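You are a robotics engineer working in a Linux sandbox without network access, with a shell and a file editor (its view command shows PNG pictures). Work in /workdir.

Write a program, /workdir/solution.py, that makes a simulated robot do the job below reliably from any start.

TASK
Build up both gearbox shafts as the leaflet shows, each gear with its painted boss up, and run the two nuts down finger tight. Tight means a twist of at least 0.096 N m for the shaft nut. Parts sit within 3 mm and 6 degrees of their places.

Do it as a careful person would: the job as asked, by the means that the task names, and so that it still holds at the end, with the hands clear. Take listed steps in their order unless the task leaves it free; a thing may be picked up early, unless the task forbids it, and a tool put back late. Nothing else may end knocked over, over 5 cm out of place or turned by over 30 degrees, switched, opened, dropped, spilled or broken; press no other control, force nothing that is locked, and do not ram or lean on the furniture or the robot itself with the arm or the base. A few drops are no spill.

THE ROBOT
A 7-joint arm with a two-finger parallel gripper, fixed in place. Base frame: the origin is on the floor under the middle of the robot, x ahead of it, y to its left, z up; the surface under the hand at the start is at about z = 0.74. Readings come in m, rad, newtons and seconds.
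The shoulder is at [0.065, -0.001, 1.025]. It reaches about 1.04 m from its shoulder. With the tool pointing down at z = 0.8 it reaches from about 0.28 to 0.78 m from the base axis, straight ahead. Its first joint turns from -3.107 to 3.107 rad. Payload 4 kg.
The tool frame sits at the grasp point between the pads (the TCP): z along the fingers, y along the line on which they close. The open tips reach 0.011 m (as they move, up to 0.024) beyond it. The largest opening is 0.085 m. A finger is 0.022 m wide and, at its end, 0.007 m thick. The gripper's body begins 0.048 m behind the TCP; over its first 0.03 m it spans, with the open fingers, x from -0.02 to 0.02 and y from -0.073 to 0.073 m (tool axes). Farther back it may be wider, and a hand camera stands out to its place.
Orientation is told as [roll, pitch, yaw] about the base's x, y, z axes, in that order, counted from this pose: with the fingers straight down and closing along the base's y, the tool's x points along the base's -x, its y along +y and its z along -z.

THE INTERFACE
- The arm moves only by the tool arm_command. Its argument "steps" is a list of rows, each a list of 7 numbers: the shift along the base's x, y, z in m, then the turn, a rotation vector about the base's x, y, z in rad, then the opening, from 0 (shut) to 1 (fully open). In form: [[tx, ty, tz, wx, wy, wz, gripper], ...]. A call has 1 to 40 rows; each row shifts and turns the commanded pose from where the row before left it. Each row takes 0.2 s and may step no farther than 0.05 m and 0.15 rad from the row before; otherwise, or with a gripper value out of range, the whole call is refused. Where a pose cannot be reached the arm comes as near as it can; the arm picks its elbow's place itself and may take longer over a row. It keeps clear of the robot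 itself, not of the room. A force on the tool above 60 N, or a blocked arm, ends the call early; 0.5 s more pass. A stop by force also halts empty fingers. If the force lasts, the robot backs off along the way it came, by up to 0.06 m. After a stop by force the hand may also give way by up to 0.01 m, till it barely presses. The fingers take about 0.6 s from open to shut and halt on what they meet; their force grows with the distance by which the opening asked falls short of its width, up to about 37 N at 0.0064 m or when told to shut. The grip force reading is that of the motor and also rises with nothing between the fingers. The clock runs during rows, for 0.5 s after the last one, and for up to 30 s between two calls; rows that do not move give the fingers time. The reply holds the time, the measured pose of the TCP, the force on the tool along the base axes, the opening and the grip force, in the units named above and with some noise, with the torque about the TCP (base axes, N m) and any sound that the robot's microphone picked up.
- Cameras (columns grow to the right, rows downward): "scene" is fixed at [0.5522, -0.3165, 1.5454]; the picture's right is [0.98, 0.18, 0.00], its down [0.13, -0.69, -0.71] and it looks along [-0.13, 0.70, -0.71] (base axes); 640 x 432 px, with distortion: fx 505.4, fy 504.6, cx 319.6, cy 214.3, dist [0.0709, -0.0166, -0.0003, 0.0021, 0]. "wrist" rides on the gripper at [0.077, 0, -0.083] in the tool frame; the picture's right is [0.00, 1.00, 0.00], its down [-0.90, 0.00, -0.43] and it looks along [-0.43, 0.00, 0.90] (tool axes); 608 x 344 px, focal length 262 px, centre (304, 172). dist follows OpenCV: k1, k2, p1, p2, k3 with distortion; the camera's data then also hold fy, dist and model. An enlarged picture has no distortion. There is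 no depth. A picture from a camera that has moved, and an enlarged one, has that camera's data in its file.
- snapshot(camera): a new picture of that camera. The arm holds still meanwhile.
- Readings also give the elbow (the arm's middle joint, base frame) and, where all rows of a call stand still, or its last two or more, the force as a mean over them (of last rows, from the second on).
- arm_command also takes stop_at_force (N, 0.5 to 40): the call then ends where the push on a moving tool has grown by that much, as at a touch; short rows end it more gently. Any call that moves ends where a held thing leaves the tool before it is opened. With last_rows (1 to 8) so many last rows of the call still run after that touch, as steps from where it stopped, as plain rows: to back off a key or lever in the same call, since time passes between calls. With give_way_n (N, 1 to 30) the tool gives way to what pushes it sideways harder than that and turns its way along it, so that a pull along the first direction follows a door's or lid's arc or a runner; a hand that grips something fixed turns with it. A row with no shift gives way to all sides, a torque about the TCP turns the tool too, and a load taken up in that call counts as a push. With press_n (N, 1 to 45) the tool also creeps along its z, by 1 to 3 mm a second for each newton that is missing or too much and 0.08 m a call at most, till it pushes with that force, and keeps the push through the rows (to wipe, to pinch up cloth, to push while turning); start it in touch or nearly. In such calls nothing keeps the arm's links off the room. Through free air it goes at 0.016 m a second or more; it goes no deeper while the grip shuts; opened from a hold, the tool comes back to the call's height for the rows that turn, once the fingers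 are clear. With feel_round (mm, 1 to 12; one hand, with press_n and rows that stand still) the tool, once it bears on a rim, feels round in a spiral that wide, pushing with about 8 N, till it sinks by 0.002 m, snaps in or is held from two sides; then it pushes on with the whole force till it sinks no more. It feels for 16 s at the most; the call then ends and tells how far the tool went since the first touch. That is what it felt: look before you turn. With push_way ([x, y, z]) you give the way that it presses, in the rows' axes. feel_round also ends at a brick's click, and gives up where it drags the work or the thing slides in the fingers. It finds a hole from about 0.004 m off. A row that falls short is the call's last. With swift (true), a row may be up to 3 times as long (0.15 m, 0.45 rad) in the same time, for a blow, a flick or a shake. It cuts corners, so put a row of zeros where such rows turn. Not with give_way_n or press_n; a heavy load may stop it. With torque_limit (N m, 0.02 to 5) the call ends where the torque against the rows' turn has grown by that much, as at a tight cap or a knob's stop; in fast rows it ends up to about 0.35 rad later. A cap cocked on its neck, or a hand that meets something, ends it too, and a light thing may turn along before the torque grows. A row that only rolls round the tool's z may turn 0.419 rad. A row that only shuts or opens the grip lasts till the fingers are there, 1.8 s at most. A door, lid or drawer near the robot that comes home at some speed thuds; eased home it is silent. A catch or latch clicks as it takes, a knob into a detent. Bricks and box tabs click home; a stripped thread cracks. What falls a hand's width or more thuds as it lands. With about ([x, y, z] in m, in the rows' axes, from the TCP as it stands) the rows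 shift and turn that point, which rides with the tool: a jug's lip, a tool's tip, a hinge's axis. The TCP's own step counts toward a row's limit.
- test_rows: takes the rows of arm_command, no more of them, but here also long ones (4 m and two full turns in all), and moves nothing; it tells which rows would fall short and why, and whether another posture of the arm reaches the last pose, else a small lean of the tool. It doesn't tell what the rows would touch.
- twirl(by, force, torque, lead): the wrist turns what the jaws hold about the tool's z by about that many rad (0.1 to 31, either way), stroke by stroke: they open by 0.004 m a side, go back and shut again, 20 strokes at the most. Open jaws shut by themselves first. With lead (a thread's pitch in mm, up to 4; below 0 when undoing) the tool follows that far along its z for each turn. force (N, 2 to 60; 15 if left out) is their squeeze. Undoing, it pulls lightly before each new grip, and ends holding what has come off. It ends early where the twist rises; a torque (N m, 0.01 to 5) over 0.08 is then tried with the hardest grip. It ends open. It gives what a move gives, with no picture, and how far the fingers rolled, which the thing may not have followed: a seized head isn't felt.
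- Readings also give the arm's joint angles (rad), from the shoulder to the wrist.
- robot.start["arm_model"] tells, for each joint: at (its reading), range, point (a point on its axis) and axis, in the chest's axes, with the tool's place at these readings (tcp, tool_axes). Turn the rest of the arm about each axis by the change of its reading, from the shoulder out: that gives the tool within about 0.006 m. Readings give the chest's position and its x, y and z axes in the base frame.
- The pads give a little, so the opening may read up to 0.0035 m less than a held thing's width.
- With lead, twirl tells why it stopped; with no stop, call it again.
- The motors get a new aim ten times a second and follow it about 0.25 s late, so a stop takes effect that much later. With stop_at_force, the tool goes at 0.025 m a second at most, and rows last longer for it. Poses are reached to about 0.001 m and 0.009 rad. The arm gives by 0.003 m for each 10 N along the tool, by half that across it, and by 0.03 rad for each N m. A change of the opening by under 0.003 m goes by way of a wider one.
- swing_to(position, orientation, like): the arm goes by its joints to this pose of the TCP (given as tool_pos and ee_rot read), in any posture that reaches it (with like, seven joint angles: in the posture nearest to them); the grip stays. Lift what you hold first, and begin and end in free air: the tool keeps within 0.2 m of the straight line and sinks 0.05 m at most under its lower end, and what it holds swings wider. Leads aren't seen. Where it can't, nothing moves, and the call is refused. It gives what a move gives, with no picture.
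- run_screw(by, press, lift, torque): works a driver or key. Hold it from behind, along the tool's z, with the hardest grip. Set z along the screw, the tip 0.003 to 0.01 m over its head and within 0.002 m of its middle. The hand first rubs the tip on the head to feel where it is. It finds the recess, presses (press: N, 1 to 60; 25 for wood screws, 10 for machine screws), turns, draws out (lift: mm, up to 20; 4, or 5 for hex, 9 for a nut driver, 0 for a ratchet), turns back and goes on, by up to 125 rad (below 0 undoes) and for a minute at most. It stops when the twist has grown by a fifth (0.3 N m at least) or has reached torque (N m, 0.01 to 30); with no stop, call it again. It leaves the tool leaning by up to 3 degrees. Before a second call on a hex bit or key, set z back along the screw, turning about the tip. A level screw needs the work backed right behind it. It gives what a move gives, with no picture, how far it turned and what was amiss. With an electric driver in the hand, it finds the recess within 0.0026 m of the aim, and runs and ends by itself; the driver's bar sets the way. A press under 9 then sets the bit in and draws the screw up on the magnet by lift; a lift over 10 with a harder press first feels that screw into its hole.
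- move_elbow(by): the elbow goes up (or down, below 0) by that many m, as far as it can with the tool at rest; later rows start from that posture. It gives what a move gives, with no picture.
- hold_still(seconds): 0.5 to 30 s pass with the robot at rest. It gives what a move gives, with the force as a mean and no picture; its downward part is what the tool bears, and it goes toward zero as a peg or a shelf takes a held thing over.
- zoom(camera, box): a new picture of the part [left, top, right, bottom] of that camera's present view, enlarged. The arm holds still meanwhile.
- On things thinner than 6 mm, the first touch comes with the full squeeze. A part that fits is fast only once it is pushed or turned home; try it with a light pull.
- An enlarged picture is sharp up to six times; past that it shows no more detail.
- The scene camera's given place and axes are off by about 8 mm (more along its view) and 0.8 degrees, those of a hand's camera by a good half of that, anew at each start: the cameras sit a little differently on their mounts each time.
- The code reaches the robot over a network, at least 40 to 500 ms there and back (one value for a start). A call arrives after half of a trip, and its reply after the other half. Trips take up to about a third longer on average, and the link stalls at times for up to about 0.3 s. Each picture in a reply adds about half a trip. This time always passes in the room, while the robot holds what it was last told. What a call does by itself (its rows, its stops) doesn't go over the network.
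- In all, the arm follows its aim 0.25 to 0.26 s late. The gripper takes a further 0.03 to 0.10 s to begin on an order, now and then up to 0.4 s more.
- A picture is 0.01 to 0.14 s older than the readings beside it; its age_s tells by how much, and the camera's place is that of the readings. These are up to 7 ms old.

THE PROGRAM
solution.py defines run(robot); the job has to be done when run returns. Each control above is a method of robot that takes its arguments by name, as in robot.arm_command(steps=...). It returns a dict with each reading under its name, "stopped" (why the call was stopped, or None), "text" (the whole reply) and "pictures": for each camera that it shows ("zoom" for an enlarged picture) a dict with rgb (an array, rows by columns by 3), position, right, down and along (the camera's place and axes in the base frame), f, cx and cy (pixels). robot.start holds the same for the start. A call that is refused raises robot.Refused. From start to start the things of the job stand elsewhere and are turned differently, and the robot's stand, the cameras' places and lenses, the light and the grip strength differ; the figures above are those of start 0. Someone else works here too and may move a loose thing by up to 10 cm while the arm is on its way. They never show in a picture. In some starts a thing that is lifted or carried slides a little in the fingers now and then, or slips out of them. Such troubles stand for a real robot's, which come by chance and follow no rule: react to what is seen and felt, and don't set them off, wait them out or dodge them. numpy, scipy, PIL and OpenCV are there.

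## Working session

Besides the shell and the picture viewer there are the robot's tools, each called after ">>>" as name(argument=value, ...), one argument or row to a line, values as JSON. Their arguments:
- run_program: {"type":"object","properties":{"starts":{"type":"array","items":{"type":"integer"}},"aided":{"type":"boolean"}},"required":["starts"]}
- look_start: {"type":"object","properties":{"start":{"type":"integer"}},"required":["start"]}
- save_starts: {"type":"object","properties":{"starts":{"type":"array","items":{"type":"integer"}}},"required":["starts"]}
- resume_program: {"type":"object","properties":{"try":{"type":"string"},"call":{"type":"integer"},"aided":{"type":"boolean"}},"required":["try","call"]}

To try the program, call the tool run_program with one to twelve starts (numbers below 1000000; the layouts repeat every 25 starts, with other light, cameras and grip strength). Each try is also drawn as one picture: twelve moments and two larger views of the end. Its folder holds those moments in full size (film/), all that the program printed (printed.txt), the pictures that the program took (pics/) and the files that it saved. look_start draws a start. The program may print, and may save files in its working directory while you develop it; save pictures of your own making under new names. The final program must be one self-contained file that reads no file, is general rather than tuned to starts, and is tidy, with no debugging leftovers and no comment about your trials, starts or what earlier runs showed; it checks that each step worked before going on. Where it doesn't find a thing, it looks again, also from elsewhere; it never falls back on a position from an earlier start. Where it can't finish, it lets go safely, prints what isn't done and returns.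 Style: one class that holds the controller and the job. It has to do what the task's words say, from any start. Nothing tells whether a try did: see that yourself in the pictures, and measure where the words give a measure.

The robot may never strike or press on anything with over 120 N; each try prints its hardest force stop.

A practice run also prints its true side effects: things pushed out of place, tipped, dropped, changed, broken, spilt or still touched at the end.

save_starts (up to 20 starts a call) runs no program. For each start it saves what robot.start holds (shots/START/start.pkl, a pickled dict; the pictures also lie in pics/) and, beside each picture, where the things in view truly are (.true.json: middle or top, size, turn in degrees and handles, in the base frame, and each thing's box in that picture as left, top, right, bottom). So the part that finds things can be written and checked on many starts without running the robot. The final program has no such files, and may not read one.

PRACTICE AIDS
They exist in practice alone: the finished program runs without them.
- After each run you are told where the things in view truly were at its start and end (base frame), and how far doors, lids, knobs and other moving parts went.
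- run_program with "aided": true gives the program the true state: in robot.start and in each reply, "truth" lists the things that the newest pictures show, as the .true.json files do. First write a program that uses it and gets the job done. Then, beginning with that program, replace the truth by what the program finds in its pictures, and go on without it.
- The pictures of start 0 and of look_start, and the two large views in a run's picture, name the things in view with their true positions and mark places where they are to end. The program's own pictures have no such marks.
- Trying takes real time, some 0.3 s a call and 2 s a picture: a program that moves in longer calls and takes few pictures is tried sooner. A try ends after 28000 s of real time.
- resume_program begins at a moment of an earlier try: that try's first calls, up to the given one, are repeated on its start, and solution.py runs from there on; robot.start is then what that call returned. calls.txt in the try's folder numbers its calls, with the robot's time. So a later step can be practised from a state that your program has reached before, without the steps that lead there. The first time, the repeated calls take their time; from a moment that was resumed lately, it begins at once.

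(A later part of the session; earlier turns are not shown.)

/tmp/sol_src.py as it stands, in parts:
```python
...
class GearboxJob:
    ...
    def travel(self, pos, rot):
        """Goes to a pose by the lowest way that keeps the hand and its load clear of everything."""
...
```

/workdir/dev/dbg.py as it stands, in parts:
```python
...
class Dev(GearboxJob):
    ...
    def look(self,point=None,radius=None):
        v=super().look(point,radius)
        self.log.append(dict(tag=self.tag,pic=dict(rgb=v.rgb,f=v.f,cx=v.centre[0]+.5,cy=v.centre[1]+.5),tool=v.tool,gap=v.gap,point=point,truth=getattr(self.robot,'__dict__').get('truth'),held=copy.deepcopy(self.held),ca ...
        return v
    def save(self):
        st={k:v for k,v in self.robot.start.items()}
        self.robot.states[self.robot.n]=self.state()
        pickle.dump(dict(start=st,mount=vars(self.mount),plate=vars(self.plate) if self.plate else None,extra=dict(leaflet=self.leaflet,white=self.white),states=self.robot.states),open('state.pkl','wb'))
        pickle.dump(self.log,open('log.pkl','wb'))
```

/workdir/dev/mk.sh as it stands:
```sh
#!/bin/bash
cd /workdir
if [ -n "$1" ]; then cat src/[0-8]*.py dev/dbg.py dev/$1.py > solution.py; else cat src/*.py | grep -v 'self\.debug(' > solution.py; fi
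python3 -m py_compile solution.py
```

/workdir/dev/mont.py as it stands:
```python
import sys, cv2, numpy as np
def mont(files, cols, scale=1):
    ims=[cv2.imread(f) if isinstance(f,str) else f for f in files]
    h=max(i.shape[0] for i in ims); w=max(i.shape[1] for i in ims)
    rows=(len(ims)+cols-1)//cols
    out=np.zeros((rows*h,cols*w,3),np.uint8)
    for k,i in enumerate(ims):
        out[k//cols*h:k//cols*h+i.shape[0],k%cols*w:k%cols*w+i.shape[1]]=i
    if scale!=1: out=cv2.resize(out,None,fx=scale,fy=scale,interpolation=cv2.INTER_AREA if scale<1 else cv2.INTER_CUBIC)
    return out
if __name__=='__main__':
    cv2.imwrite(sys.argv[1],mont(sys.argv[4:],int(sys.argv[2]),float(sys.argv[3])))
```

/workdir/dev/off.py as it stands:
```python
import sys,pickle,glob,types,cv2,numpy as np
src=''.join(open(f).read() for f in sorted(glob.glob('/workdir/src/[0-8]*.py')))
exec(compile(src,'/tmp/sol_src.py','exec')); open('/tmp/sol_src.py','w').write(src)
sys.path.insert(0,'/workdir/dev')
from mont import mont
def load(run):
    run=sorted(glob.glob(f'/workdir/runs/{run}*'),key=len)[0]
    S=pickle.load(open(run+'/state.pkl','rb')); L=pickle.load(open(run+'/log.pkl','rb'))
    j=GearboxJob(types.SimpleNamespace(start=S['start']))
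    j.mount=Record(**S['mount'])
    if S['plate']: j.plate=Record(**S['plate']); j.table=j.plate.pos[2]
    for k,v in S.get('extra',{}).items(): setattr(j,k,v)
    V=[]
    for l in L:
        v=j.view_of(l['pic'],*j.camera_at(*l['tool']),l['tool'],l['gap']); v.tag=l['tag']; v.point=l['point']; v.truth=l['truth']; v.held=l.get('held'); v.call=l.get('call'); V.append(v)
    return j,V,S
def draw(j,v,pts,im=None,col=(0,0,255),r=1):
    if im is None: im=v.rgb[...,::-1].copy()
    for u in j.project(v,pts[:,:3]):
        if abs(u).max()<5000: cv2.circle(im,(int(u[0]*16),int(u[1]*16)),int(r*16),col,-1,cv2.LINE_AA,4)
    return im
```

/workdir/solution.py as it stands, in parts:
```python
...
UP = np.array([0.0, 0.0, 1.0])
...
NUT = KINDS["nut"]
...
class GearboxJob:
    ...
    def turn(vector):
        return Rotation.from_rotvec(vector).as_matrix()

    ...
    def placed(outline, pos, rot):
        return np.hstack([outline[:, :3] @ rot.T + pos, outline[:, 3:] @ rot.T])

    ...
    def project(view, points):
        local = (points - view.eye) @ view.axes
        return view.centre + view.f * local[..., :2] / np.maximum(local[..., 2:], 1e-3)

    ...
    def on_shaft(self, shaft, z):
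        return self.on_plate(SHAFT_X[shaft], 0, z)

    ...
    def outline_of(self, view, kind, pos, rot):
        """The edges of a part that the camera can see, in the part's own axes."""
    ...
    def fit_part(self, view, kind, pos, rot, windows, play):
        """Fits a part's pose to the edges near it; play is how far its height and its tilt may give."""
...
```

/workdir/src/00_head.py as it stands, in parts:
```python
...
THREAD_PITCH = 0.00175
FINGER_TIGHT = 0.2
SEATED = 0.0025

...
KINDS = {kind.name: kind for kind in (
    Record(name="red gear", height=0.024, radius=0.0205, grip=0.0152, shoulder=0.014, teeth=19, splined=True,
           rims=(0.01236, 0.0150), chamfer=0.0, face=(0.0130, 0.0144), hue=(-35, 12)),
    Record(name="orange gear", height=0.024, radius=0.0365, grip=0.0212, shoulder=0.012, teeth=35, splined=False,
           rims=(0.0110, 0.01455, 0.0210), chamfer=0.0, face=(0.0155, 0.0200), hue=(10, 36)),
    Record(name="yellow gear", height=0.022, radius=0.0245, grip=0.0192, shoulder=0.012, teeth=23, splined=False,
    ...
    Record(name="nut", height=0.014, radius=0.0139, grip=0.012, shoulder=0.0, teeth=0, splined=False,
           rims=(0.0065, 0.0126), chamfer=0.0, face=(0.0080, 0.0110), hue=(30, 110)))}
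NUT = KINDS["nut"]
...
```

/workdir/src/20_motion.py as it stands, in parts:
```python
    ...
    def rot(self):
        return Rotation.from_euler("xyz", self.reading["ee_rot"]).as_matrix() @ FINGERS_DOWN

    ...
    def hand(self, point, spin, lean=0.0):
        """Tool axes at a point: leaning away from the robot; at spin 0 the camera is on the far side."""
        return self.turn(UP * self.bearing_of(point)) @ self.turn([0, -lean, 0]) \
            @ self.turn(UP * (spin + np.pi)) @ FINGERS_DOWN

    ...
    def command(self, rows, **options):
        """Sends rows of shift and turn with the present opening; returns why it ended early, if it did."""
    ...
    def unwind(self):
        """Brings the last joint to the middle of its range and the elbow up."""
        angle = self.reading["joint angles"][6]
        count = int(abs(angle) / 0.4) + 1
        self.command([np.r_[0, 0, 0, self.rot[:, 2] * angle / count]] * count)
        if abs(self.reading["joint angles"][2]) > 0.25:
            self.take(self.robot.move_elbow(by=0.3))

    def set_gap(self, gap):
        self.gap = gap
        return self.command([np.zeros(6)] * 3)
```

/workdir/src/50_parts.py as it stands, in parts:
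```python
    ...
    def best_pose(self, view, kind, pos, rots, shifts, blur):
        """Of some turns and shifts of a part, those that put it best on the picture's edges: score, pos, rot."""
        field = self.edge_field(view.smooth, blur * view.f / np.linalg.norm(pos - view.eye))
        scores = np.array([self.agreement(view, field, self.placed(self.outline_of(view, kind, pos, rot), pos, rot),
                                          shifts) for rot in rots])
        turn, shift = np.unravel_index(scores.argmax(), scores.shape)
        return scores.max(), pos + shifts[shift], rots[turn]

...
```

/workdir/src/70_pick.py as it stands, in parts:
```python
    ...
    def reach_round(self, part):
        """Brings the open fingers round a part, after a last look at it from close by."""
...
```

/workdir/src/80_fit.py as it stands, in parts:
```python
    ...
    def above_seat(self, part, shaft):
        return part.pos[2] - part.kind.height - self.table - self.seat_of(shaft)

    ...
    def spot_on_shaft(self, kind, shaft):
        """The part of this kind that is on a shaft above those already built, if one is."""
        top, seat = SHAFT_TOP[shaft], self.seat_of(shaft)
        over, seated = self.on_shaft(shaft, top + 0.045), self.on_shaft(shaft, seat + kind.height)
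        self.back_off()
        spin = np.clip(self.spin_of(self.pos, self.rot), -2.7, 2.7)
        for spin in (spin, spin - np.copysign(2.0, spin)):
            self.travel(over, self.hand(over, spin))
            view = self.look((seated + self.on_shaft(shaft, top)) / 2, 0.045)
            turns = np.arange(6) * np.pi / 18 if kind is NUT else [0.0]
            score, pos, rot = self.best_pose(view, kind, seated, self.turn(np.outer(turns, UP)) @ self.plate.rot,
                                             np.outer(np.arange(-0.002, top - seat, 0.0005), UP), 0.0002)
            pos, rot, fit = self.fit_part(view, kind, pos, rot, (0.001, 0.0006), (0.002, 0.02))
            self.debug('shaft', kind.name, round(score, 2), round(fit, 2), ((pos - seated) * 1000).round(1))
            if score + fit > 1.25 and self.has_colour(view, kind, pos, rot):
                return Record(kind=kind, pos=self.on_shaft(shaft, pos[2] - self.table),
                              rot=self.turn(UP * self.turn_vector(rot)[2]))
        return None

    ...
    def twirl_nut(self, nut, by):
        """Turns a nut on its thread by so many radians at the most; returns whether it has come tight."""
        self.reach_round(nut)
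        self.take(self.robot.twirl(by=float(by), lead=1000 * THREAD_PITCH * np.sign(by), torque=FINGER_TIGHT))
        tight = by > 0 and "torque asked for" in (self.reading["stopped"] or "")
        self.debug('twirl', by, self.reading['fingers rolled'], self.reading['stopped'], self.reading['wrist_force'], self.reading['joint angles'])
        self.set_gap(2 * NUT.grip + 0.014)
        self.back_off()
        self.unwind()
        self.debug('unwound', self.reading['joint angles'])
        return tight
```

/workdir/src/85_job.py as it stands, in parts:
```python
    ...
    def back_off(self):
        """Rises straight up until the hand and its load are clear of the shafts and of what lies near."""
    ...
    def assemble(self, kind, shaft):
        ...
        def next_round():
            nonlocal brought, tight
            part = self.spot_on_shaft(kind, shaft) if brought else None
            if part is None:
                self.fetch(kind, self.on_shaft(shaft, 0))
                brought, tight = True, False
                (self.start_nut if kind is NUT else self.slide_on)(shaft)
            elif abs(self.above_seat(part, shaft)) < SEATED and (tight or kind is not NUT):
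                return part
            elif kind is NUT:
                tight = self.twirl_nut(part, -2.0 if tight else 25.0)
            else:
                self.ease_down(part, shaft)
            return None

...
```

View /workdir/dev/m.png

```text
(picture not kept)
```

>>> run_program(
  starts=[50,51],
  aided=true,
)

```text
start 50: the program ran to its end; ended at 1014 s after 366 calls; force stops 0; side effects: none; picture: runs/014_start50/film.png
truly, at the start (base frame, m): red marked gear middle [0.163, 0.606, 0.752], turned 116.0 degrees; black spacer sleeve middle [0.271, 0.461, 0.748], turned 101.0 degrees; yellow marked gear middle [0.337, 0.554, 0.751], turned 35.0 degrees; blue marked gear middle [0.212, 0.416, 0.751], turned 55.0 degrees; sealed bearing middle [0.248, 0.309, 0.746], turned 59.0 degrees; orange marked gear middle [0.448, 0.204, 0.752], turned 50.0 degrees; black spacer sleeve middle [0.67, 0.136, 0.748], turned -1.0 degrees; green marked gear middle [0.756, 0.432, 0.752], turned 18.0 degrees; bronze thrust ring middle [0.474, 0.44, 0.745], turned 33.0 degrees; purple marked gear middle [0.798, 0.272, 0.751], turned 28.0 degrees; sealed bearing middle [0.62, 0.22, 0.746], turned -89.0 degrees; shaft nut middle [0.067, 0.499, 0.747], turned 40.0 degrees; shaft nut middle [0.406, 0.504, 0.747], turned 132.0 degrees
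truly, at the end (base frame, m): red marked gear middle [0.382, 0.417, 0.788], turned 75.0 degrees; black spacer sleeve middle [0.382, 0.417, 0.808], turned 93.0 degrees; yellow marked gear middle [0.382, 0.417, 0.827], turned 20.0 degrees; blue marked gear middle [0.382, 0.417, 0.849], turned 15.0 degrees; sealed bearing middle [0.382, 0.418, 0.866], turned 44.0 degrees; orange marked gear middle [0.476, 0.324, 0.788], turned 60.0 degrees; green marked gear middle [0.475, 0.324, 0.828], turned 15.0 degrees; purple marked gear middle [0.475, 0.324, 0.861], turned 75.0 degrees; sealed bearing middle [0.475, 0.324, 0.878], turned -74.0 degrees; shaft nut middle [0.475, 0.324, 0.893], turned 134.0 degrees; shaft nut middle [0.382, 0.417, 0.881], turned 88.0 degrees
Both shafts are built up and both nuts are finger tight.
clock 1013.9 calls 366

start 51: the program ran to its end; ended at 878 s after 352 calls; force stops 0; side effects: none; picture: runs/014_start51/film.png
truly, at the start (base frame, m): red marked gear middle [0.227, 0.552, 0.752], turned 128.0 degrees; black spacer sleeve middle [0.07, 0.679, 0.748], turned -169.0 degrees; yellow marked gear middle [0.19, 0.464, 0.751], turned 157.0 degrees; blue marked gear middle [0.198, 0.659, 0.751], turned 13.0 degrees; sealed bearing middle [0.31, 0.311, 0.746], turned 150.0 degrees; orange marked gear middle [0.611, 0.407, 0.752], turned 101.0 degrees; black spacer sleeve middle [0.447, 0.104, 0.748], turned -138.0 degrees; green marked gear middle [0.744, 0.104, 0.752], turned 113.0 degrees; bronze thrust ring middle [0.474, 0.195, 0.745], turned 109.0 degrees; purple marked gear middle [0.648, 0.139, 0.751], turned 17.0 degrees; sealed bearing middle [0.563, -0.011, 0.746], turned -137.0 degrees;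 shaft nut middle [0.044, 0.571, 0.747], turned -135.0 degrees; shaft nut middle [0.422, 0.513, 0.747], turned 158.0 degrees
truly, at the end (base frame, m): red marked gear middle [0.347, 0.453, 0.788], turned 135.0 degrees; black spacer sleeve middle [0.347, 0.453, 0.808], turned 152.0 degrees; yellow marked gear middle [0.347, 0.453, 0.827], turned 142.0 degrees; blue marked gear middle [0.347, 0.453, 0.849], turned 15.0 degrees; sealed bearing middle [0.347, 0.453, 0.866], turned 165.0 degrees; orange marked gear middle [0.44, 0.359, 0.788], turned 120.0 degrees; green marked gear middle [0.44, 0.359, 0.828], turned 136.0 degrees; bronze thrust ring middle [0.44, 0.359, 0.845], turned 123.0 degrees; purple marked gear middle [0.44, 0.359, 0.861], turned 76.0 degrees; sealed bearing middle [0.44, 0.359, 0.878], turned -92.0 degrees; shaft nut middle [0.44, 0.359, 0.893], turned -40.0 degrees; shaft nut middle [0.347, 0.452, 0.881], turned -26.0 degrees
Setback: the fingers did not close on the sleeve
Both shafts are built up and both nuts are finger tight.
clock 878.0 calls 352
```

```bash
cd /workdir; awk '/\[nut I\]/{f=1} f' runs/014_start50/trace.txt | grep "#\|move_elbow\| twirl " | cut -c1-250; tail -3 runs/014_start50/trace.txt | cut -c1-250
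```

```text
      # close nut 0.68 0.99 [ 0.2  0.4 -0. ] [6.953 0.    0.038]
      # held nut 0.62 0.99 [ 0.1 -0.2 -1.3] [-0.5  0.4 -0.1]
      # shift 0.144 [-65.8   0.  144.1] [-1.7, -2.1, 1.0] None
      # started [-66.2   0.3 142.9] [-3.0, -1.4, 3.7] None
      # shift 0.14390792503095695 [-66.1   0.3 142.9] [-0.9, -2.9, 2.3] None
      # shaft nut 0.67 0.99 [-0.1  0.6  9.3]
      # close nut 0.76 0.91 [-0.5 -0.1 -0. ] [3.85  0.    0.038]
276 t=643.3 [nut I] twirl {'by': 25.0, 'lead': np.float64(1.75), 'torque': 0.2} -> [0.3818, 0.4167, 0.9041] [0.001, 0.003, 0.534] F[-0.12, -0.05, -0.04] T[0.04, -0.01, -0.02] g0.0372 0.1 fingers rolled: 15.882 / strokes: 6
      # twirl 25.0 15.882 None [0.7, 0.5, -0.2] [1.377, 0.749, 0.846, 1.449, -0.581, 1.208, -3.061]
280 t=653.5 [nut I] move_elbow {'by': 0.3} -> [0.3819, 0.4167, 0.9333] [-0.003, -0.007, -2.686] F[0.7, 0.1, 0.2] T[-0.01, -0.01, -0.05] g0.0372 0.1 out of reach, approached as far as the arm can: row 1
      # unwound [0.89, 0.609, -0.03, 1.379, 0.012, 1.157, -0.464]
      # shaft nut 0.66 0.9 [-0.5  0.1  6.1]
      # close nut 0.79 0.92 [-0.6  0.3 -0. ] [3.682 0.    0.038]
287 t=723.0 [nut I] twirl {'by': 25.0, 'lead': np.float64(1.75), 'torque': 0.2} -> [0.382, 0.4169, 0.9035] [0.01, -0.003, 0.531] F[0.05, -0.26, 0.14] T[-0.02, 0.0, -0.02] g0.0372 0.1 fingers rolled: 15.708 / strokes: 6
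      # twirl 25.0 15.708 None [0.5, 0.6, 0.5] [1.377, 0.744, 0.845, 1.461, -0.586, 1.194, -3.058]
291 t=732.4 [nut I] move_elbow {'by': 0.3} -> [0.3812, 0.4164, 0.9327] [-0.012, 0.004, -2.691] F[0.9, 0.1, -0.1] T[0.01, 0.0, 0.0] g0.0372 0.1 out of reach, approached as far as the arm can: row 1
      # unwound [0.831, 0.606, -0.126, 1.395, 0.068, 1.138, -0.513]
      # shaft nut 0.72 0.85 [-0.4  0.   2.3]
      # close nut 0.79 0.82 [-0.5  0.2 -0. ] [3.687 0.    0.038]
300 t=757.2 [nut I] twirl {'by': 25.0, 'lead': np.float64(1.75), 'torque': 0.2} -> [0.3819, 0.4174, 0.9023] [-0.002, 0.002, 2.049] F[-0.04, 0.13, 0.1] T[-0.03, 0.0, 0.01] g0.0379 0.1 fingers rolled: 1.222 / strokes: 3 / stopped: the twist at the wris
      # twirl 25.0 1.222 the twist at the wrist rose to the torque asked for [0.5, -0.2, 1.0] [1.075, 0.644, 0.276, 1.44, -0.183, 1.082, -1.859]
304 t=765.9 [nut I] move_elbow {'by': 0.3} -> [0.3806, 0.4176, 0.9326] [0.003, 0.002, -2.361] F[0.6, -0.3, -0.7] T[0.0, -0.01, -0.02] g0.0379 0.0 out of reach, approached as far as the arm can: row 1
      # unwound [0.677, 0.648, -0.419, 1.377, 0.272, 1.173, -0.346]
      # shaft nut 0.71 0.91 [-0.1  0.2  2.4]
      # close nut 0.69 0.95 [ 0.  -0.9 -0. ] [4.433 0.    0.038]
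      # held nut 0.61 0.98 [ 0.7 -0.1 -1.5] [ 0.1  0.5 -0.1]
      # shift 0.156 [ 65.7  -0.2 156.6] [0.8, -1.3, 0.0] None
      # started [ 66.1   0.2 155.3] [0.6, -1.6, 5.5] None
      # shift 0.15628978859411535 [ 66.1   0.2 155.3] [0.3, -2.4, 3.6] None
      # shaft nut 0.75 0.95 [0.1 0.3 9.7]
      # close nut 0.79 0.85 [-0.3  0.  -0. ] [3.606 0.    0.038]
336 t=889.3 [nut O] twirl {'by': 25.0, 'lead': np.float64(1.75), 'torque': 0.2} -> [0.4759, 0.3241, 0.92] [-0.002, 0.005, 0.283] F[-0.02, 0.11, 0.13] T[0.0, -0.01, 0.0] g0.0374 0.0 fingers rolled: 15.882 / strokes: 6
      # twirl 25.0 15.882 None [-0.2, 0.1, -0.3] [1.141, 0.742, 0.883, 1.421, -0.579, 1.257, -3.065]
340 t=898.8 [nut O] move_elbow {'by': 0.3} -> [0.4762, 0.3235, 0.9452] [0.007, 0.0, -2.93] F[0.4, -0.3, -0.7] T[0.0, -0.05, -0.04] g0.0374 0.0 out of reach, approached as far as the arm can: row 1
      # unwound [0.55, 0.609, -0.194, 1.353, 0.126, 1.194, -0.546]
      # shaft nut 0.84 0.93 [-0.6  0.1  6. ]
      # close nut 0.81 0.79 [-0.3  0.4 -0. ] [3.421 0.    0.038]
348 t=970.3 [nut O] twirl {'by': 25.0, 'lead': np.float64(1.75), 'torque': 0.2} -> [0.4747, 0.3236, 0.916] [0.009, -0.012, 0.293] F[0.55, 0.15, 0.02] T[0.01, 0.01, 0.04] g0.0374 0.2 fingers rolled: 15.708 / strokes: 6
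      # twirl 25.0 15.708 None [-0.8, -0.3, -1.4] [1.136, 0.724, 0.855, 1.456, -0.571, 1.208, -3.056]
352 t=979.8 [nut O] move_elbow {'by': 0.3} -> [0.4745, 0.3235, 0.9444] [-0.013, 0.012, -2.937] F[0.3, -0.3, 0.3] T[0.0, 0.02, 0.01] g0.0374 0.0 out of reach, approached as far as the arm can: row 1
      # unwound [0.532, 0.597, -0.211, 1.382, 0.122, 1.161, -0.552]
      # shaft nut 0.84 0.84 [-0.6  0.1  1.9]
      # close nut 0.83 0.72 [-0.2 -0.  -0. ] [3.427 0.    0.038]
359 t=1003.0 [nut O] twirl {'by': 25.0, 'lead': np.float64(1.75), 'torque': 0.2} -> [0.475, 0.3241, 0.9158] [0.0, 0.002, 2.842] F[0.01, -0.15, 0.05] T[-0.02, 0.0, 0.02] g0.0364 0.1 fingers rolled: 1.641 / strokes: 3 / stopped: the twist at the wrist 
      # twirl 25.0 1.641 the twist at the wrist rose to the torque asked for [0.2, -0.1, -0.9] [0.628, 0.625, -0.054, 1.414, 0.037, 1.105, -0.991]
363 t=1009.5 [nut O] move_elbow {'by': 0.3} -> [0.4747, 0.3237, 0.9447] [0.004, 0.0, -2.454] F[-0.5, 0.1, -0.6] T[-0.02, 0.01, 0.01] g0.0385 0.0 out of reach, approached as far as the arm can: row 1
      # unwound [0.435, 0.632, -0.401, 1.356, 0.255, 1.204, -0.169]
      # shaft nut 0.67 0.91 [-0.   0.3  2.2]
365 t=None [nut O] zoom {'camera': 'wrist', 'box': [165, 116, 423, 262]} -> None None FNone TNone gNone None pic 82
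      # shaft nut 0.67 0.91 [-0.   0.3  2.2]
366 t=1013.9 [nut O] arm_command {'rows': 7, 'sum': [0.49, 0.01, 93.04, -0.0, -0.0, 0.0], 'g': np.float64(0.038)} -> [0.4765, 0.3249, 1.0397] [0.006, 0.0, -2.454] F[0.3, 0.4, 0.4] T[-0.01, -0.01, -0.01] g0.0385 0.0 
```

View /workdir/runs/014_start50/film.png

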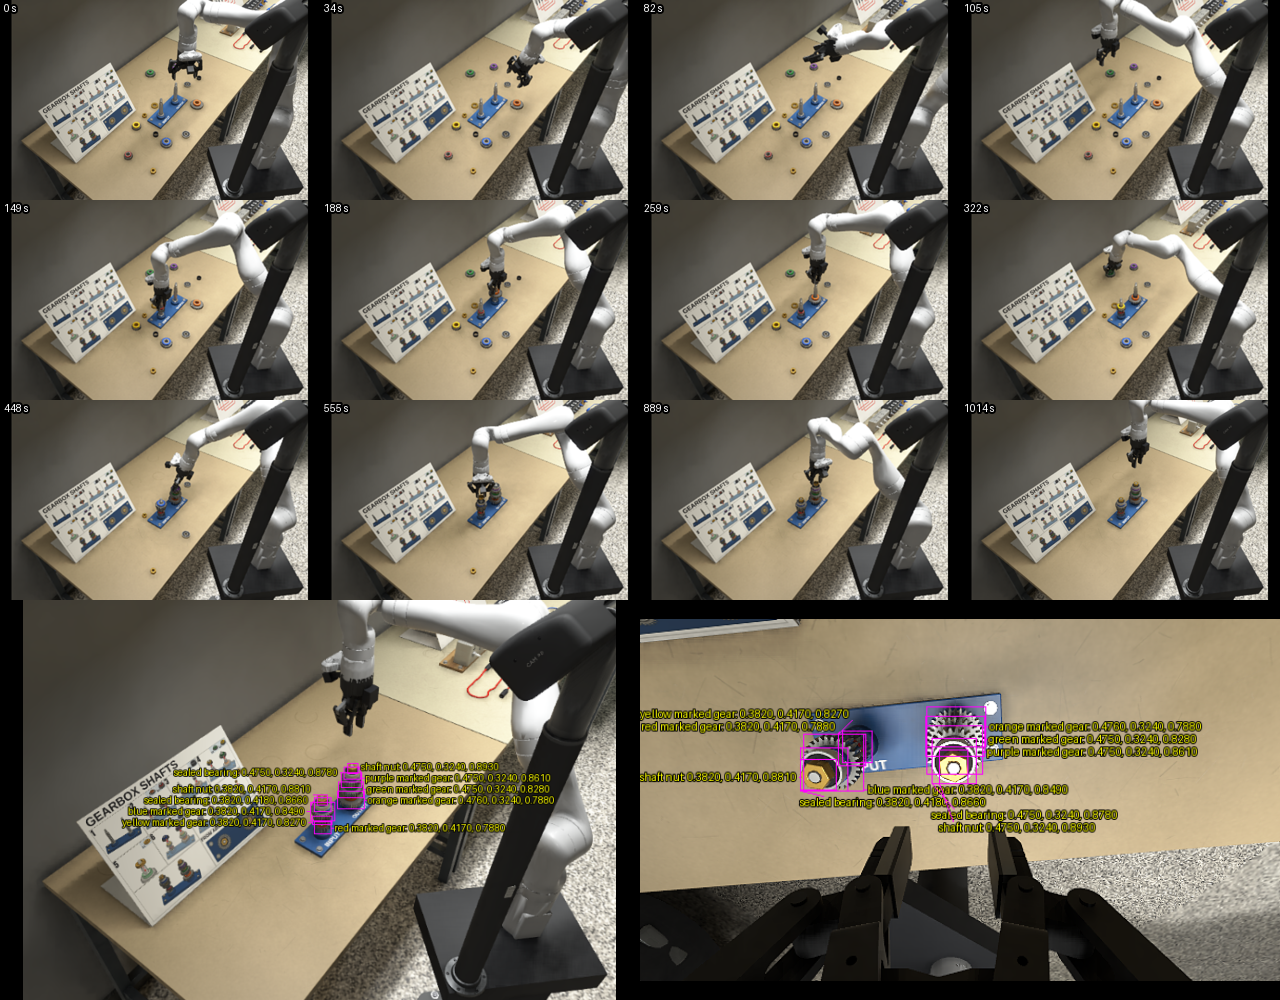

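```bash
cd /workdir; ls -la --time-style=full-iso runs/014_start50 runs/014_start51 | grep -v "^d" | awk '{print $7,$9,$5}'; ls -la --time-style=full-iso solution.py; cat > dev/t11.py <<'E'
exec(open('/workdir/dev/off.py').read())
np.set_printoptions(suppress=True,linewidth=200)
ims=[]
for run in ('014_start50','014_start51'):
  j,V,S=load(run)
  for i,v in enumerate(V):
    if not v.tag.startswith('nut') or v.held: continue
    shaft='INPUT' if v.tag[-1]=='I' else 'OUTPUT'; c=j.on_shaft(shaft,0)
    if np.linalg.norm((v.point-c)[:2])>.01: continue
    t=[t for t in v.truth if 'nut' in t['name'] and np.linalg.norm(np.array(t['centre'][:2])-c[:2])<.01][0]
    pos=np.array([*c[:2],t['foot_top_z'][1]]); rot=j.turn(UP*np.radians(t['yaw']))
    p,r,f=j.fit_part(v,NUT,pos,rot,(0.001,0.0006),(0.002,0.02))
    print(run,i,t['foot_top_z'],'table',round(j.table,4),(v.tool[1].T@(p-pos)*1000).round(1),round(f,2))
    if len(ims)<6 and i%2:
        im=(np.clip((v.rgb[...,::-1]/255.)**0.6,0,1)*255).astype(np.uint8)
        s=4; im=cv2.resize(im,None,fx=s,fy=s,interpolation=cv2.INTER_CUBIC)
        w=Record(**vars(v)); w.f=v.f*s; w.centre=(v.centre+.5)*s-.5
        draw(j,w,j.placed(j.outline_of(v,NUT,pos,r),pos,r),im,(0,0,255),1.5)
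        x,y=j.project(w,pos).astype(int); ims.append(im[y-330:y+230,x-280:x+280])
cv2.imwrite('dev/m.png',np.vstack([np.hstack(ims[:3]),np.hstack(ims[3:6])]))
E
python3 dev/t11.py
```

```text
  
  
00:00:00.000000000 calls.txt 8028
00:00:00.000000000 film.png 1595245
21:04:22.757505071 log.pkl 52279967
21:04:22.649505067 printed.txt 80
20:50:25.661989719 solution.py 66436
21:04:22.725505070 state.pkl 3297199
21:04:22.649505067 trace.txt 78290
  
  
  
00:00:00.000000000 calls.txt 7656
00:00:00.000000000 film.png 1541067
21:02:44.869500943 log.pkl 54171875
21:02:44.721646206 printed.txt 128
20:50:25.776691042 solution.py 66436
21:02:44.793500939 state.pkl 3219858
21:02:44.721646206 trace.txt 75219
-rw-r--r-- 1 agent agent 66436 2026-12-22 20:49:41.356232330 +0000 solution.py
014_start50 66 [0.882, 0.896] table 0.7399 [-0.4 -0.  -0.4] 0.93
014_start50 67 [0.882, 0.896] table 0.7399 [-0.3 -0.2 -0.4] 0.92
014_start50 68 [0.878, 0.892] table 0.7399 [-0.5 -0.3 -0.9] 0.89
014_start50 69 [0.878, 0.892] table 0.7399 [-0.5 -0.   0. ] 0.82
014_start50 70 [0.874, 0.888] table 0.7399 [-0.8 -0.2  0.9] 0.85
014_start50 71 [0.874, 0.888] table 0.7399 [-0.5 -0.4  0.7] 0.86
014_start50 72 [0.874, 0.888] table 0.7399 [-0.6 -0.1  0.8] 0.86
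014_start50 76 [0.894, 0.908] table 0.7399 [-0.4 -0.1 -0.4] 0.95
014_start50 77 [0.894, 0.908] table 0.7399 [-0.4 -0.2 -0.4] 0.94
014_start50 78 [0.89, 0.904] table 0.7399 [-0.6 -0.3 -0.7] 0.9
014_start50 79 [0.89, 0.904] table 0.7399 [-0.8 -0.2  0.6] 0.83
014_start50 80 [0.886, 0.9] table 0.7399 [-1.  -0.2  0. ] 0.77
014_start50 81 [0.886, 0.9] table 0.7399 [-0.9  0.   0.3] 0.73
014_start50 82 [0.886, 0.9] table 0.7399 [ 0.1 -0.3 -0.9] 0.89
014_start51 69 [0.882, 0.896] table 0.7398 [-0.4 -0.5 -0.5] 0.99
014_start51 70 [0.882, 0.896] table 0.7398 [-0.1  0.  -0.2] 0.98
014_start51 71 [0.878, 0.892] table 0.7398 [-0.2 -0.2 -0.4] 0.97
014_start51 72 [0.878, 0.892] table 0.7398 [-0.1 -0.3 -0.4] 0.96
014_start51 73 [0.874, 0.888] table 0.7398 [-1.1 -0.2  1.1] 0.89
014_start51 74 [0.874, 0.888] table 0.7398 [-1.2 -0.   2. ] 0.88
014_start51 75 [0.874, 0.888] table 0.7398 [-0.1 -0.3 -0.7] 0.91
014_start51 79 [0.894, 0.908] table 0.7398 [-0.7 -0.3 -0.4] 0.99
014_start51 80 [0.894, 0.908] table 0.7398 [-0.1 -0.2  0.1] 0.94
014_start51 81 [0.89, 0.904] table 0.7398 [-0.1 -0.4 -0.8] 0.88
014_start51 82 [0.89, 0.904] table 0.7398 [-0.5 -0.4  0.3] 0.88
014_start51 83 [0.886, 0.9] table 0.7398 [-0.1 -0.4 -0.7] 0.83
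014_start51 84 [0.886, 0.9] table 0.7398 [-0.5 -0.2 -0.2] 0.9
014_start51 85 [0.886, 0.9] table 0.7398 [ 0.1 -0.4 -0.7] 0.96
```

View /workdir/dev/m.png

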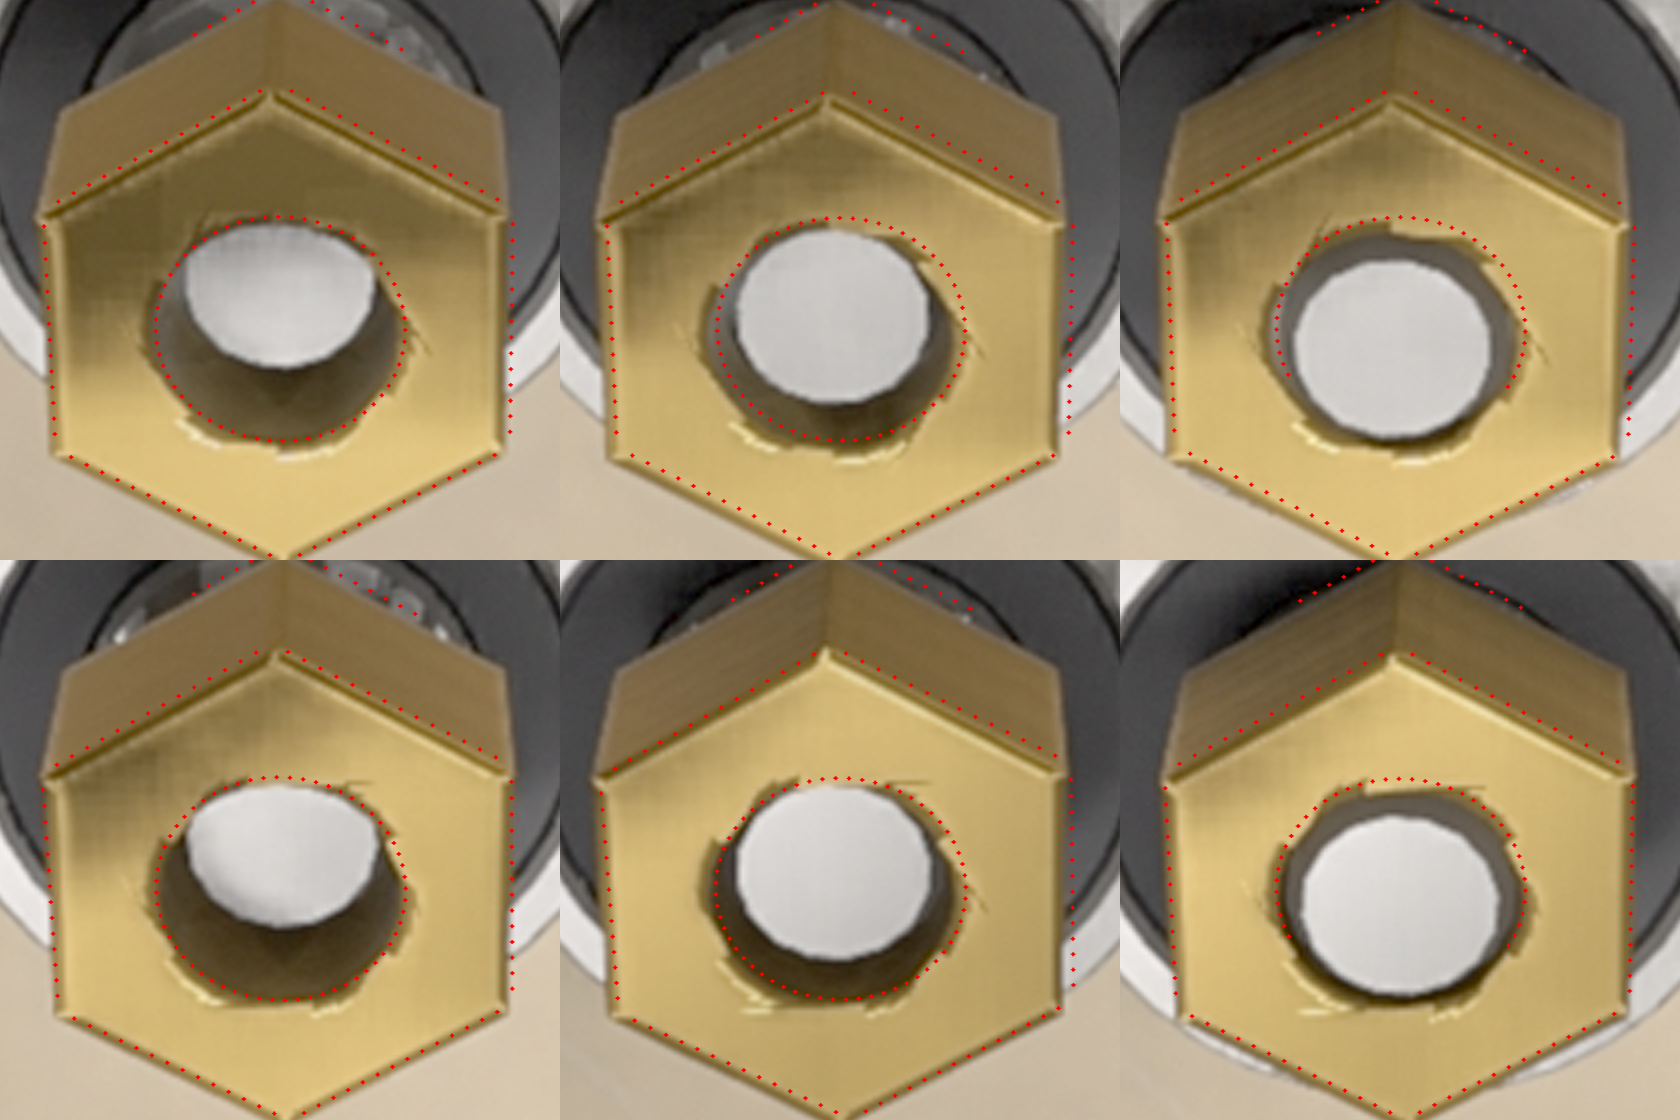

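```bash
cd /workdir; python3 - <<'E'
s=open('src/00_head.py').read()
s=s.replace("rims=(0.0065, 0.0126), chamfer=0.0,","rims=(0.0065, 0.0126), chamfer=0.0004,").replace("SEATED = 0.0025","SEATED = 0.003")
open('src/00_head.py','w').write(s)
s=open('src/80_fit.py').read()
s=s.replace('''            self.travel(over, self.hand(over, spin))
''','''            rot = self.hand(over, spin)
            self.travel(over + 0.035 * rot[:, 0], rot)
''')
s=s.replace("lead=1000 * THREAD_PITCH * np.sign(by)","lead=float(1000 * THREAD_PITCH * np.sign(by))")
open('src/80_fit.py','w').write(s)
s=open('src/20_motion.py').read()
s=s.replace('[2]) > 0.25:','[2]) > 0.45:')
open('src/20_motion.py','w').write(s)
E
cat > dev/e11.py <<'E'
def run(robot):
    j=Dev(robot,'014_start50',304)
    try:
        nut=j.spot_on_shaft(NUT,'INPUT'); print(j.above_seat(nut,'INPUT'))
        j.reach_round(nut)
        def tq():
            t=[]
            for _ in range(5): j.command([np.zeros(6)]); t.append(j.reading['wrist_torque'][2])
            j.look(nut.pos,0.02)
            y=[x['yaw'] for x in j.robot.truth if 'nut' in x['name'] and x['centre'][2]>.8]
            return round(np.mean(t),3),round(np.degrees(j.reading['ee_rot'][2]),1),y,j.reading['finger_gap']
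        print('open',tq()); j.set_gap(0); print('shut',tq())
        for i in range(9):
            j.command([np.eye(6)[5]*-0.02]); print('cw',tq())
        for i in range(14):
            j.command([np.eye(6)[5]*0.025]); print('ccw',tq())
        j.set_gap(.04); j.back_off()
    finally: j.save()
E
dev/mk.sh e11
```

```text
(no output)
```

>>> resume_program(
  try="014_start50",
  call=304,
  aided=true,
)

```text
start 50: the program ran to its end; ended at 971 s after 183 calls; force stops 0; side effects: none; picture: runs/015_start50/film.png
truly, at the start (base frame, m): red marked gear middle [0.163, 0.606, 0.752], turned 116.0 degrees; black spacer sleeve middle [0.271, 0.461, 0.748], turned 101.0 degrees; yellow marked gear middle [0.337, 0.554, 0.751], turned 35.0 degrees; blue marked gear middle [0.212, 0.416, 0.751], turned 55.0 degrees; sealed bearing middle [0.248, 0.309, 0.746], turned 59.0 degrees; orange marked gear middle [0.448, 0.204, 0.752], turned 50.0 degrees; black spacer sleeve middle [0.67, 0.136, 0.748], turned -1.0 degrees; green marked gear middle [0.756, 0.432, 0.752], turned 18.0 degrees; bronze thrust ring middle [0.474, 0.44, 0.745], turned 33.0 degrees; purple marked gear middle [0.798, 0.272, 0.751], turned 28.0 degrees; sealed bearing middle [0.62, 0.22, 0.746], turned -89.0 degrees; shaft nut middle [0.067, 0.499, 0.747], turned 40.0 degrees; shaft nut middle [0.406, 0.504, 0.747], turned 132.0 degrees
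truly, at the end (base frame, m): red marked gear middle [0.382, 0.417, 0.788], turned 75.0 degrees; yellow marked gear middle [0.382, 0.417, 0.827], turned 20.0 degrees; blue marked gear middle [0.382, 0.417, 0.849], turned 15.0 degrees; sealed bearing middle [0.382, 0.418, 0.866], turned 44.0 degrees; orange marked gear middle [0.476, 0.324, 0.788], turned 60.0 degrees; green marked gear middle [0.475, 0.324, 0.828], turned 15.0 degrees; bronze thrust ring middle [0.476, 0.324, 0.845], turned 16.0 degrees; purple marked gear middle [0.475, 0.324, 0.861], turned 75.0 degrees; sealed bearing middle [0.475, 0.324, 0.878], turned -74.0 degrees; shaft nut middle [0.067, 0.499, 0.747], turned 40.0 degrees; shaft nut middle [0.382, 0.417, 0.881], turned 99.0 degrees; leaflet middle [0.376, 0.764, 0.873], turned -46.0 degrees
0.002566517603294627
open (np.float64(0.002), np.float64(-120.2), [88.0], 0.0376)
shut (np.float64(-0.118), np.float64(-120.4), [88.0], 0.0243)
cw (np.float64(0.012), np.float64(-121.2), [88.0], 0.0239)
cw (np.float64(0.23), np.float64(-122.0), [88.0], 0.0239)
cw (np.float64(0.382), np.float64(-122.9), [88.0], 0.0239)
cw (np.float64(0.358), np.float64(-124.1), [88.0], 0.0245)
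cw (np.float64(0.344), np.float64(-125.2), [88.0], 0.0249)
cw (np.float64(0.366), np.float64(-126.4), [88.0], 0.0249)
cw (np.float64(0.324), np.float64(-127.6), [88.0], 0.0253)
cw (np.float64(0.344), np.float64(-128.7), [88.0], 0.0253)
cw (np.float64(0.306), np.float64(-129.7), [88.0], 0.0257)
ccw (np.float64(0.134), np.float64(-129.0), [88.0], 0.0257)
ccw (np.float64(0.142), np.float64(-127.4), [88.0], 0.0251)
ccw (np.float64(0.178), np.float64(-126.0), [88.0], 0.0248)
ccw (np.float64(0.176), np.float64(-124.5), [88.0], 0.0245)
ccw (np.float64(0.21), np.float64(-123.1), [88.0], 0.024)
ccw (np.float64(-0.016), np.float64(-122.0), [88.0], 0.024)
ccw (np.float64(-0.142), np.float64(-120.7), [89.0], 0.024)
ccw (np.float64(-0.122), np.float64(-119.5), [90.0], 0.024)
ccw (np.float64(-0.138), np.float64(-118.1), [92.0], 0.024)
ccw (np.float64(-0.15), np.float64(-116.5), [93.0], 0.024)
ccw (np.float64(-0.174), np.float64(-115.1), [95.0], 0.024)
ccw (np.float64(-0.124), np.float64(-113.8), [96.0], 0.024)
ccw (np.float64(-0.138), np.float64(-112.1), [97.0], 0.024)
ccw (np.float64(-0.15), np.float64(-110.7), [99.0], 0.024)
```

```bash
cd /workdir; cat > dev/t12.py <<'E'
exec(open('/workdir/dev/off.py').read())
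np.set_printoptions(suppress=True,linewidth=200)
for run in sys.argv[1:]:
  j,V,S=load(run)
  for i,v in enumerate(V):
    name=v.tag[:-2]
    if name not in KINDS or v.held or v.point is None: continue
    shaft='INPUT' if v.tag[-1]=='I' else 'OUTPUT'; c=j.on_shaft(shaft,0); k=KINDS[name]
    if np.linalg.norm((v.point-c)[:2])>.01 or (run[:3]=='015' and i>1): continue
    t=[t for t in v.truth if name.split()[-1 if name in('thrust ring',) else 0] in t['name'] and np.linalg.norm(np.array(t['centre'][:2])-c[:2])<.01]
    if not t: continue
    t=t[0]
    pos=np.array([*c[:2],t['foot_top_z'][1]]); rot=j.turn(UP*np.radians(t['yaw']))
    sc,p0,r=j.best_pose(v,k,pos,[rot],np.outer(np.arange(-.005,.005,.0005),UP),.0002)
    p,r,f=j.fit_part(v,k,p0,rot,(0.001,0.0006),(0.002,0.02))
    s=p-v.eye; u=((c-v.eye)[:2]@s[:2])/(s[:2]@s[:2])
    print(run,i,name,t['foot_top_z'][1],'search',round((p0-pos)[2]*1000,1),'fit',round((p-pos)[2]*1000,1),'ray',round((v.eye+u*s-pos)[2]*1000,1))
E
python3 dev/t12.py 015_start50 014_start50 014_start51
```

```text
015_start50 0 nut 0.888 search 1.0 fit 1.3 ray 1.3
015_start50 1 nut 0.888 search 0.5 fit -0.9 ray 1.2
014_start50 22 red gear 0.8 search -0.5 fit -0.5 ray -0.0
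014_start50 26 orange gear 0.8 search -0.5 fit 0.8 ray -0.2
014_start50 30 sleeve 0.816 search -1.5 fit -0.6 ray -0.9
014_start50 34 sleeve 0.816 search -2.0 fit -1.3 ray -1.4
014_start50 38 yellow gear 0.838 search 0.0 fit 0.1 ray 0.4
014_start50 42 green gear 0.84 search 0.0 fit 0.8 ray 0.4
014_start50 46 thrust ring 0.85 search -0.5 fit -0.8 ray -0.7
014_start50 50 blue gear 0.86 search -0.5 fit 1.3 ray -0.2
014_start50 54 purple gear 0.872 search -0.5 fit 1.2 ray -0.4
014_start50 58 bearing 0.873 search -0.5 fit 0.1 ray -0.4
014_start50 62 bearing 0.885 search 0.0 fit 0.4 ray 0.2
014_start50 66 nut 0.896 search 1.0 fit 0.7 ray 1.4
014_start50 67 nut 0.896 search 1.0 fit 0.7 ray 1.4
014_start50 68 nut 0.892 search 1.5 fit 1.6 ray 1.9
014_start50 69 nut 0.892 search 1.5 fit 1.2 ray 2.2
014_start50 70 nut 0.888 search 1.5 fit 1.0 ray 2.0
014_start50 71 nut 0.888 search 1.5 fit 0.8 ray 2.1
014_start50 72 nut 0.888 search 1.5 fit 1.5 ray 1.5
014_start50 76 nut 0.908 search 1.0 fit 1.0 ray 1.3
014_start50 77 nut 0.908 search 1.0 fit 0.5 ray 1.4
014_start50 78 nut 0.904 search 1.5 fit 1.7 ray 2.0
014_start50 79 nut 0.904 search 1.0 fit 1.2 ray 1.5
014_start50 80 nut 0.9 search 1.5 fit 1.8 ray 1.9
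014_start50 81 nut 0.9 search 1.0 fit -0.8 ray 1.6
014_start50 82 nut 0.9 search 1.0 fit 1.6 ray 1.0
014_start51 23 red gear 0.8 search -1.5 fit -1.6 ray -1.2
014_start51 27 orange gear 0.8 search -0.5 fit 0.6 ray -0.3
014_start51 31 sleeve 0.816 search -1.5 fit -0.6 ray -0.7
014_start51 37 sleeve 0.816 search -1.0 fit -0.2 ray -0.3
014_start51 41 yellow gear 0.838 search 0.0 fit -0.2 ray 0.2
014_start51 45 green gear 0.84 search -1.5 fit 0.1 ray -1.3
014_start51 49 thrust ring 0.85 search -1.5 fit -1.3 ray -1.3
014_start51 53 blue gear 0.86 search 0.0 fit 0.9 ray 0.2
014_start51 57 purple gear 0.872 search -0.5 fit 0.5 ray -0.5
014_start51 61 bearing 0.873 search -0.5 fit -0.2 ray -0.5
014_start51 65 bearing 0.885 search 0.0 fit 0.1 ray -0.1
014_start51 69 nut 0.896 search 1.0 fit 0.9 ray 1.3
014_start51 70 nut 0.896 search 0.5 fit 0.3 ray 0.6
014_start51 71 nut 0.892 search 0.5 fit 0.8 ray 0.8
014_start51 72 nut 0.892 search 0.5 fit 0.7 ray 0.7
014_start51 73 nut 0.888 search 1.5 fit 1.5 ray 1.4
014_start51 74 nut 0.888 search 1.0 fit 1.4 ray 1.3
014_start51 75 nut 0.888 search 1.0 fit 0.8 ray 1.0
014_start51 79 nut 0.908 search 1.5 fit 0.8 ray 1.6
014_start51 80 nut 0.908 search 0.0 fit 0.2 ray 0.3
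014_start51 81 nut 0.904 search 1.0 fit 1.2 ray 1.3
014_start51 82 nut 0.904 search 0.0 fit 0.3 ray 0.7
014_start51 83 nut 0.9 search 0.5 fit 0.7 ray 0.9
014_start51 84 nut 0.9 search 1.0 fit 0.8 ray 1.1
014_start51 85 nut 0.9 search 0.5 fit 1.7 ray 0.5
```

```bash
cd /workdir; sed -i 's/SEATED = 0.003/SEATED = 0.004/' src/00_head.py; sed -i 's/elif abs(self.above_seat(part, shaft)) < SEATED/elif self.above_seat(part, shaft) < SEATED/' src/85_job.py; dev/mk.sh full; df -h /workdir | tail -1
```

```text
/dev/vda        252G  2.4G   79G   3% /
```

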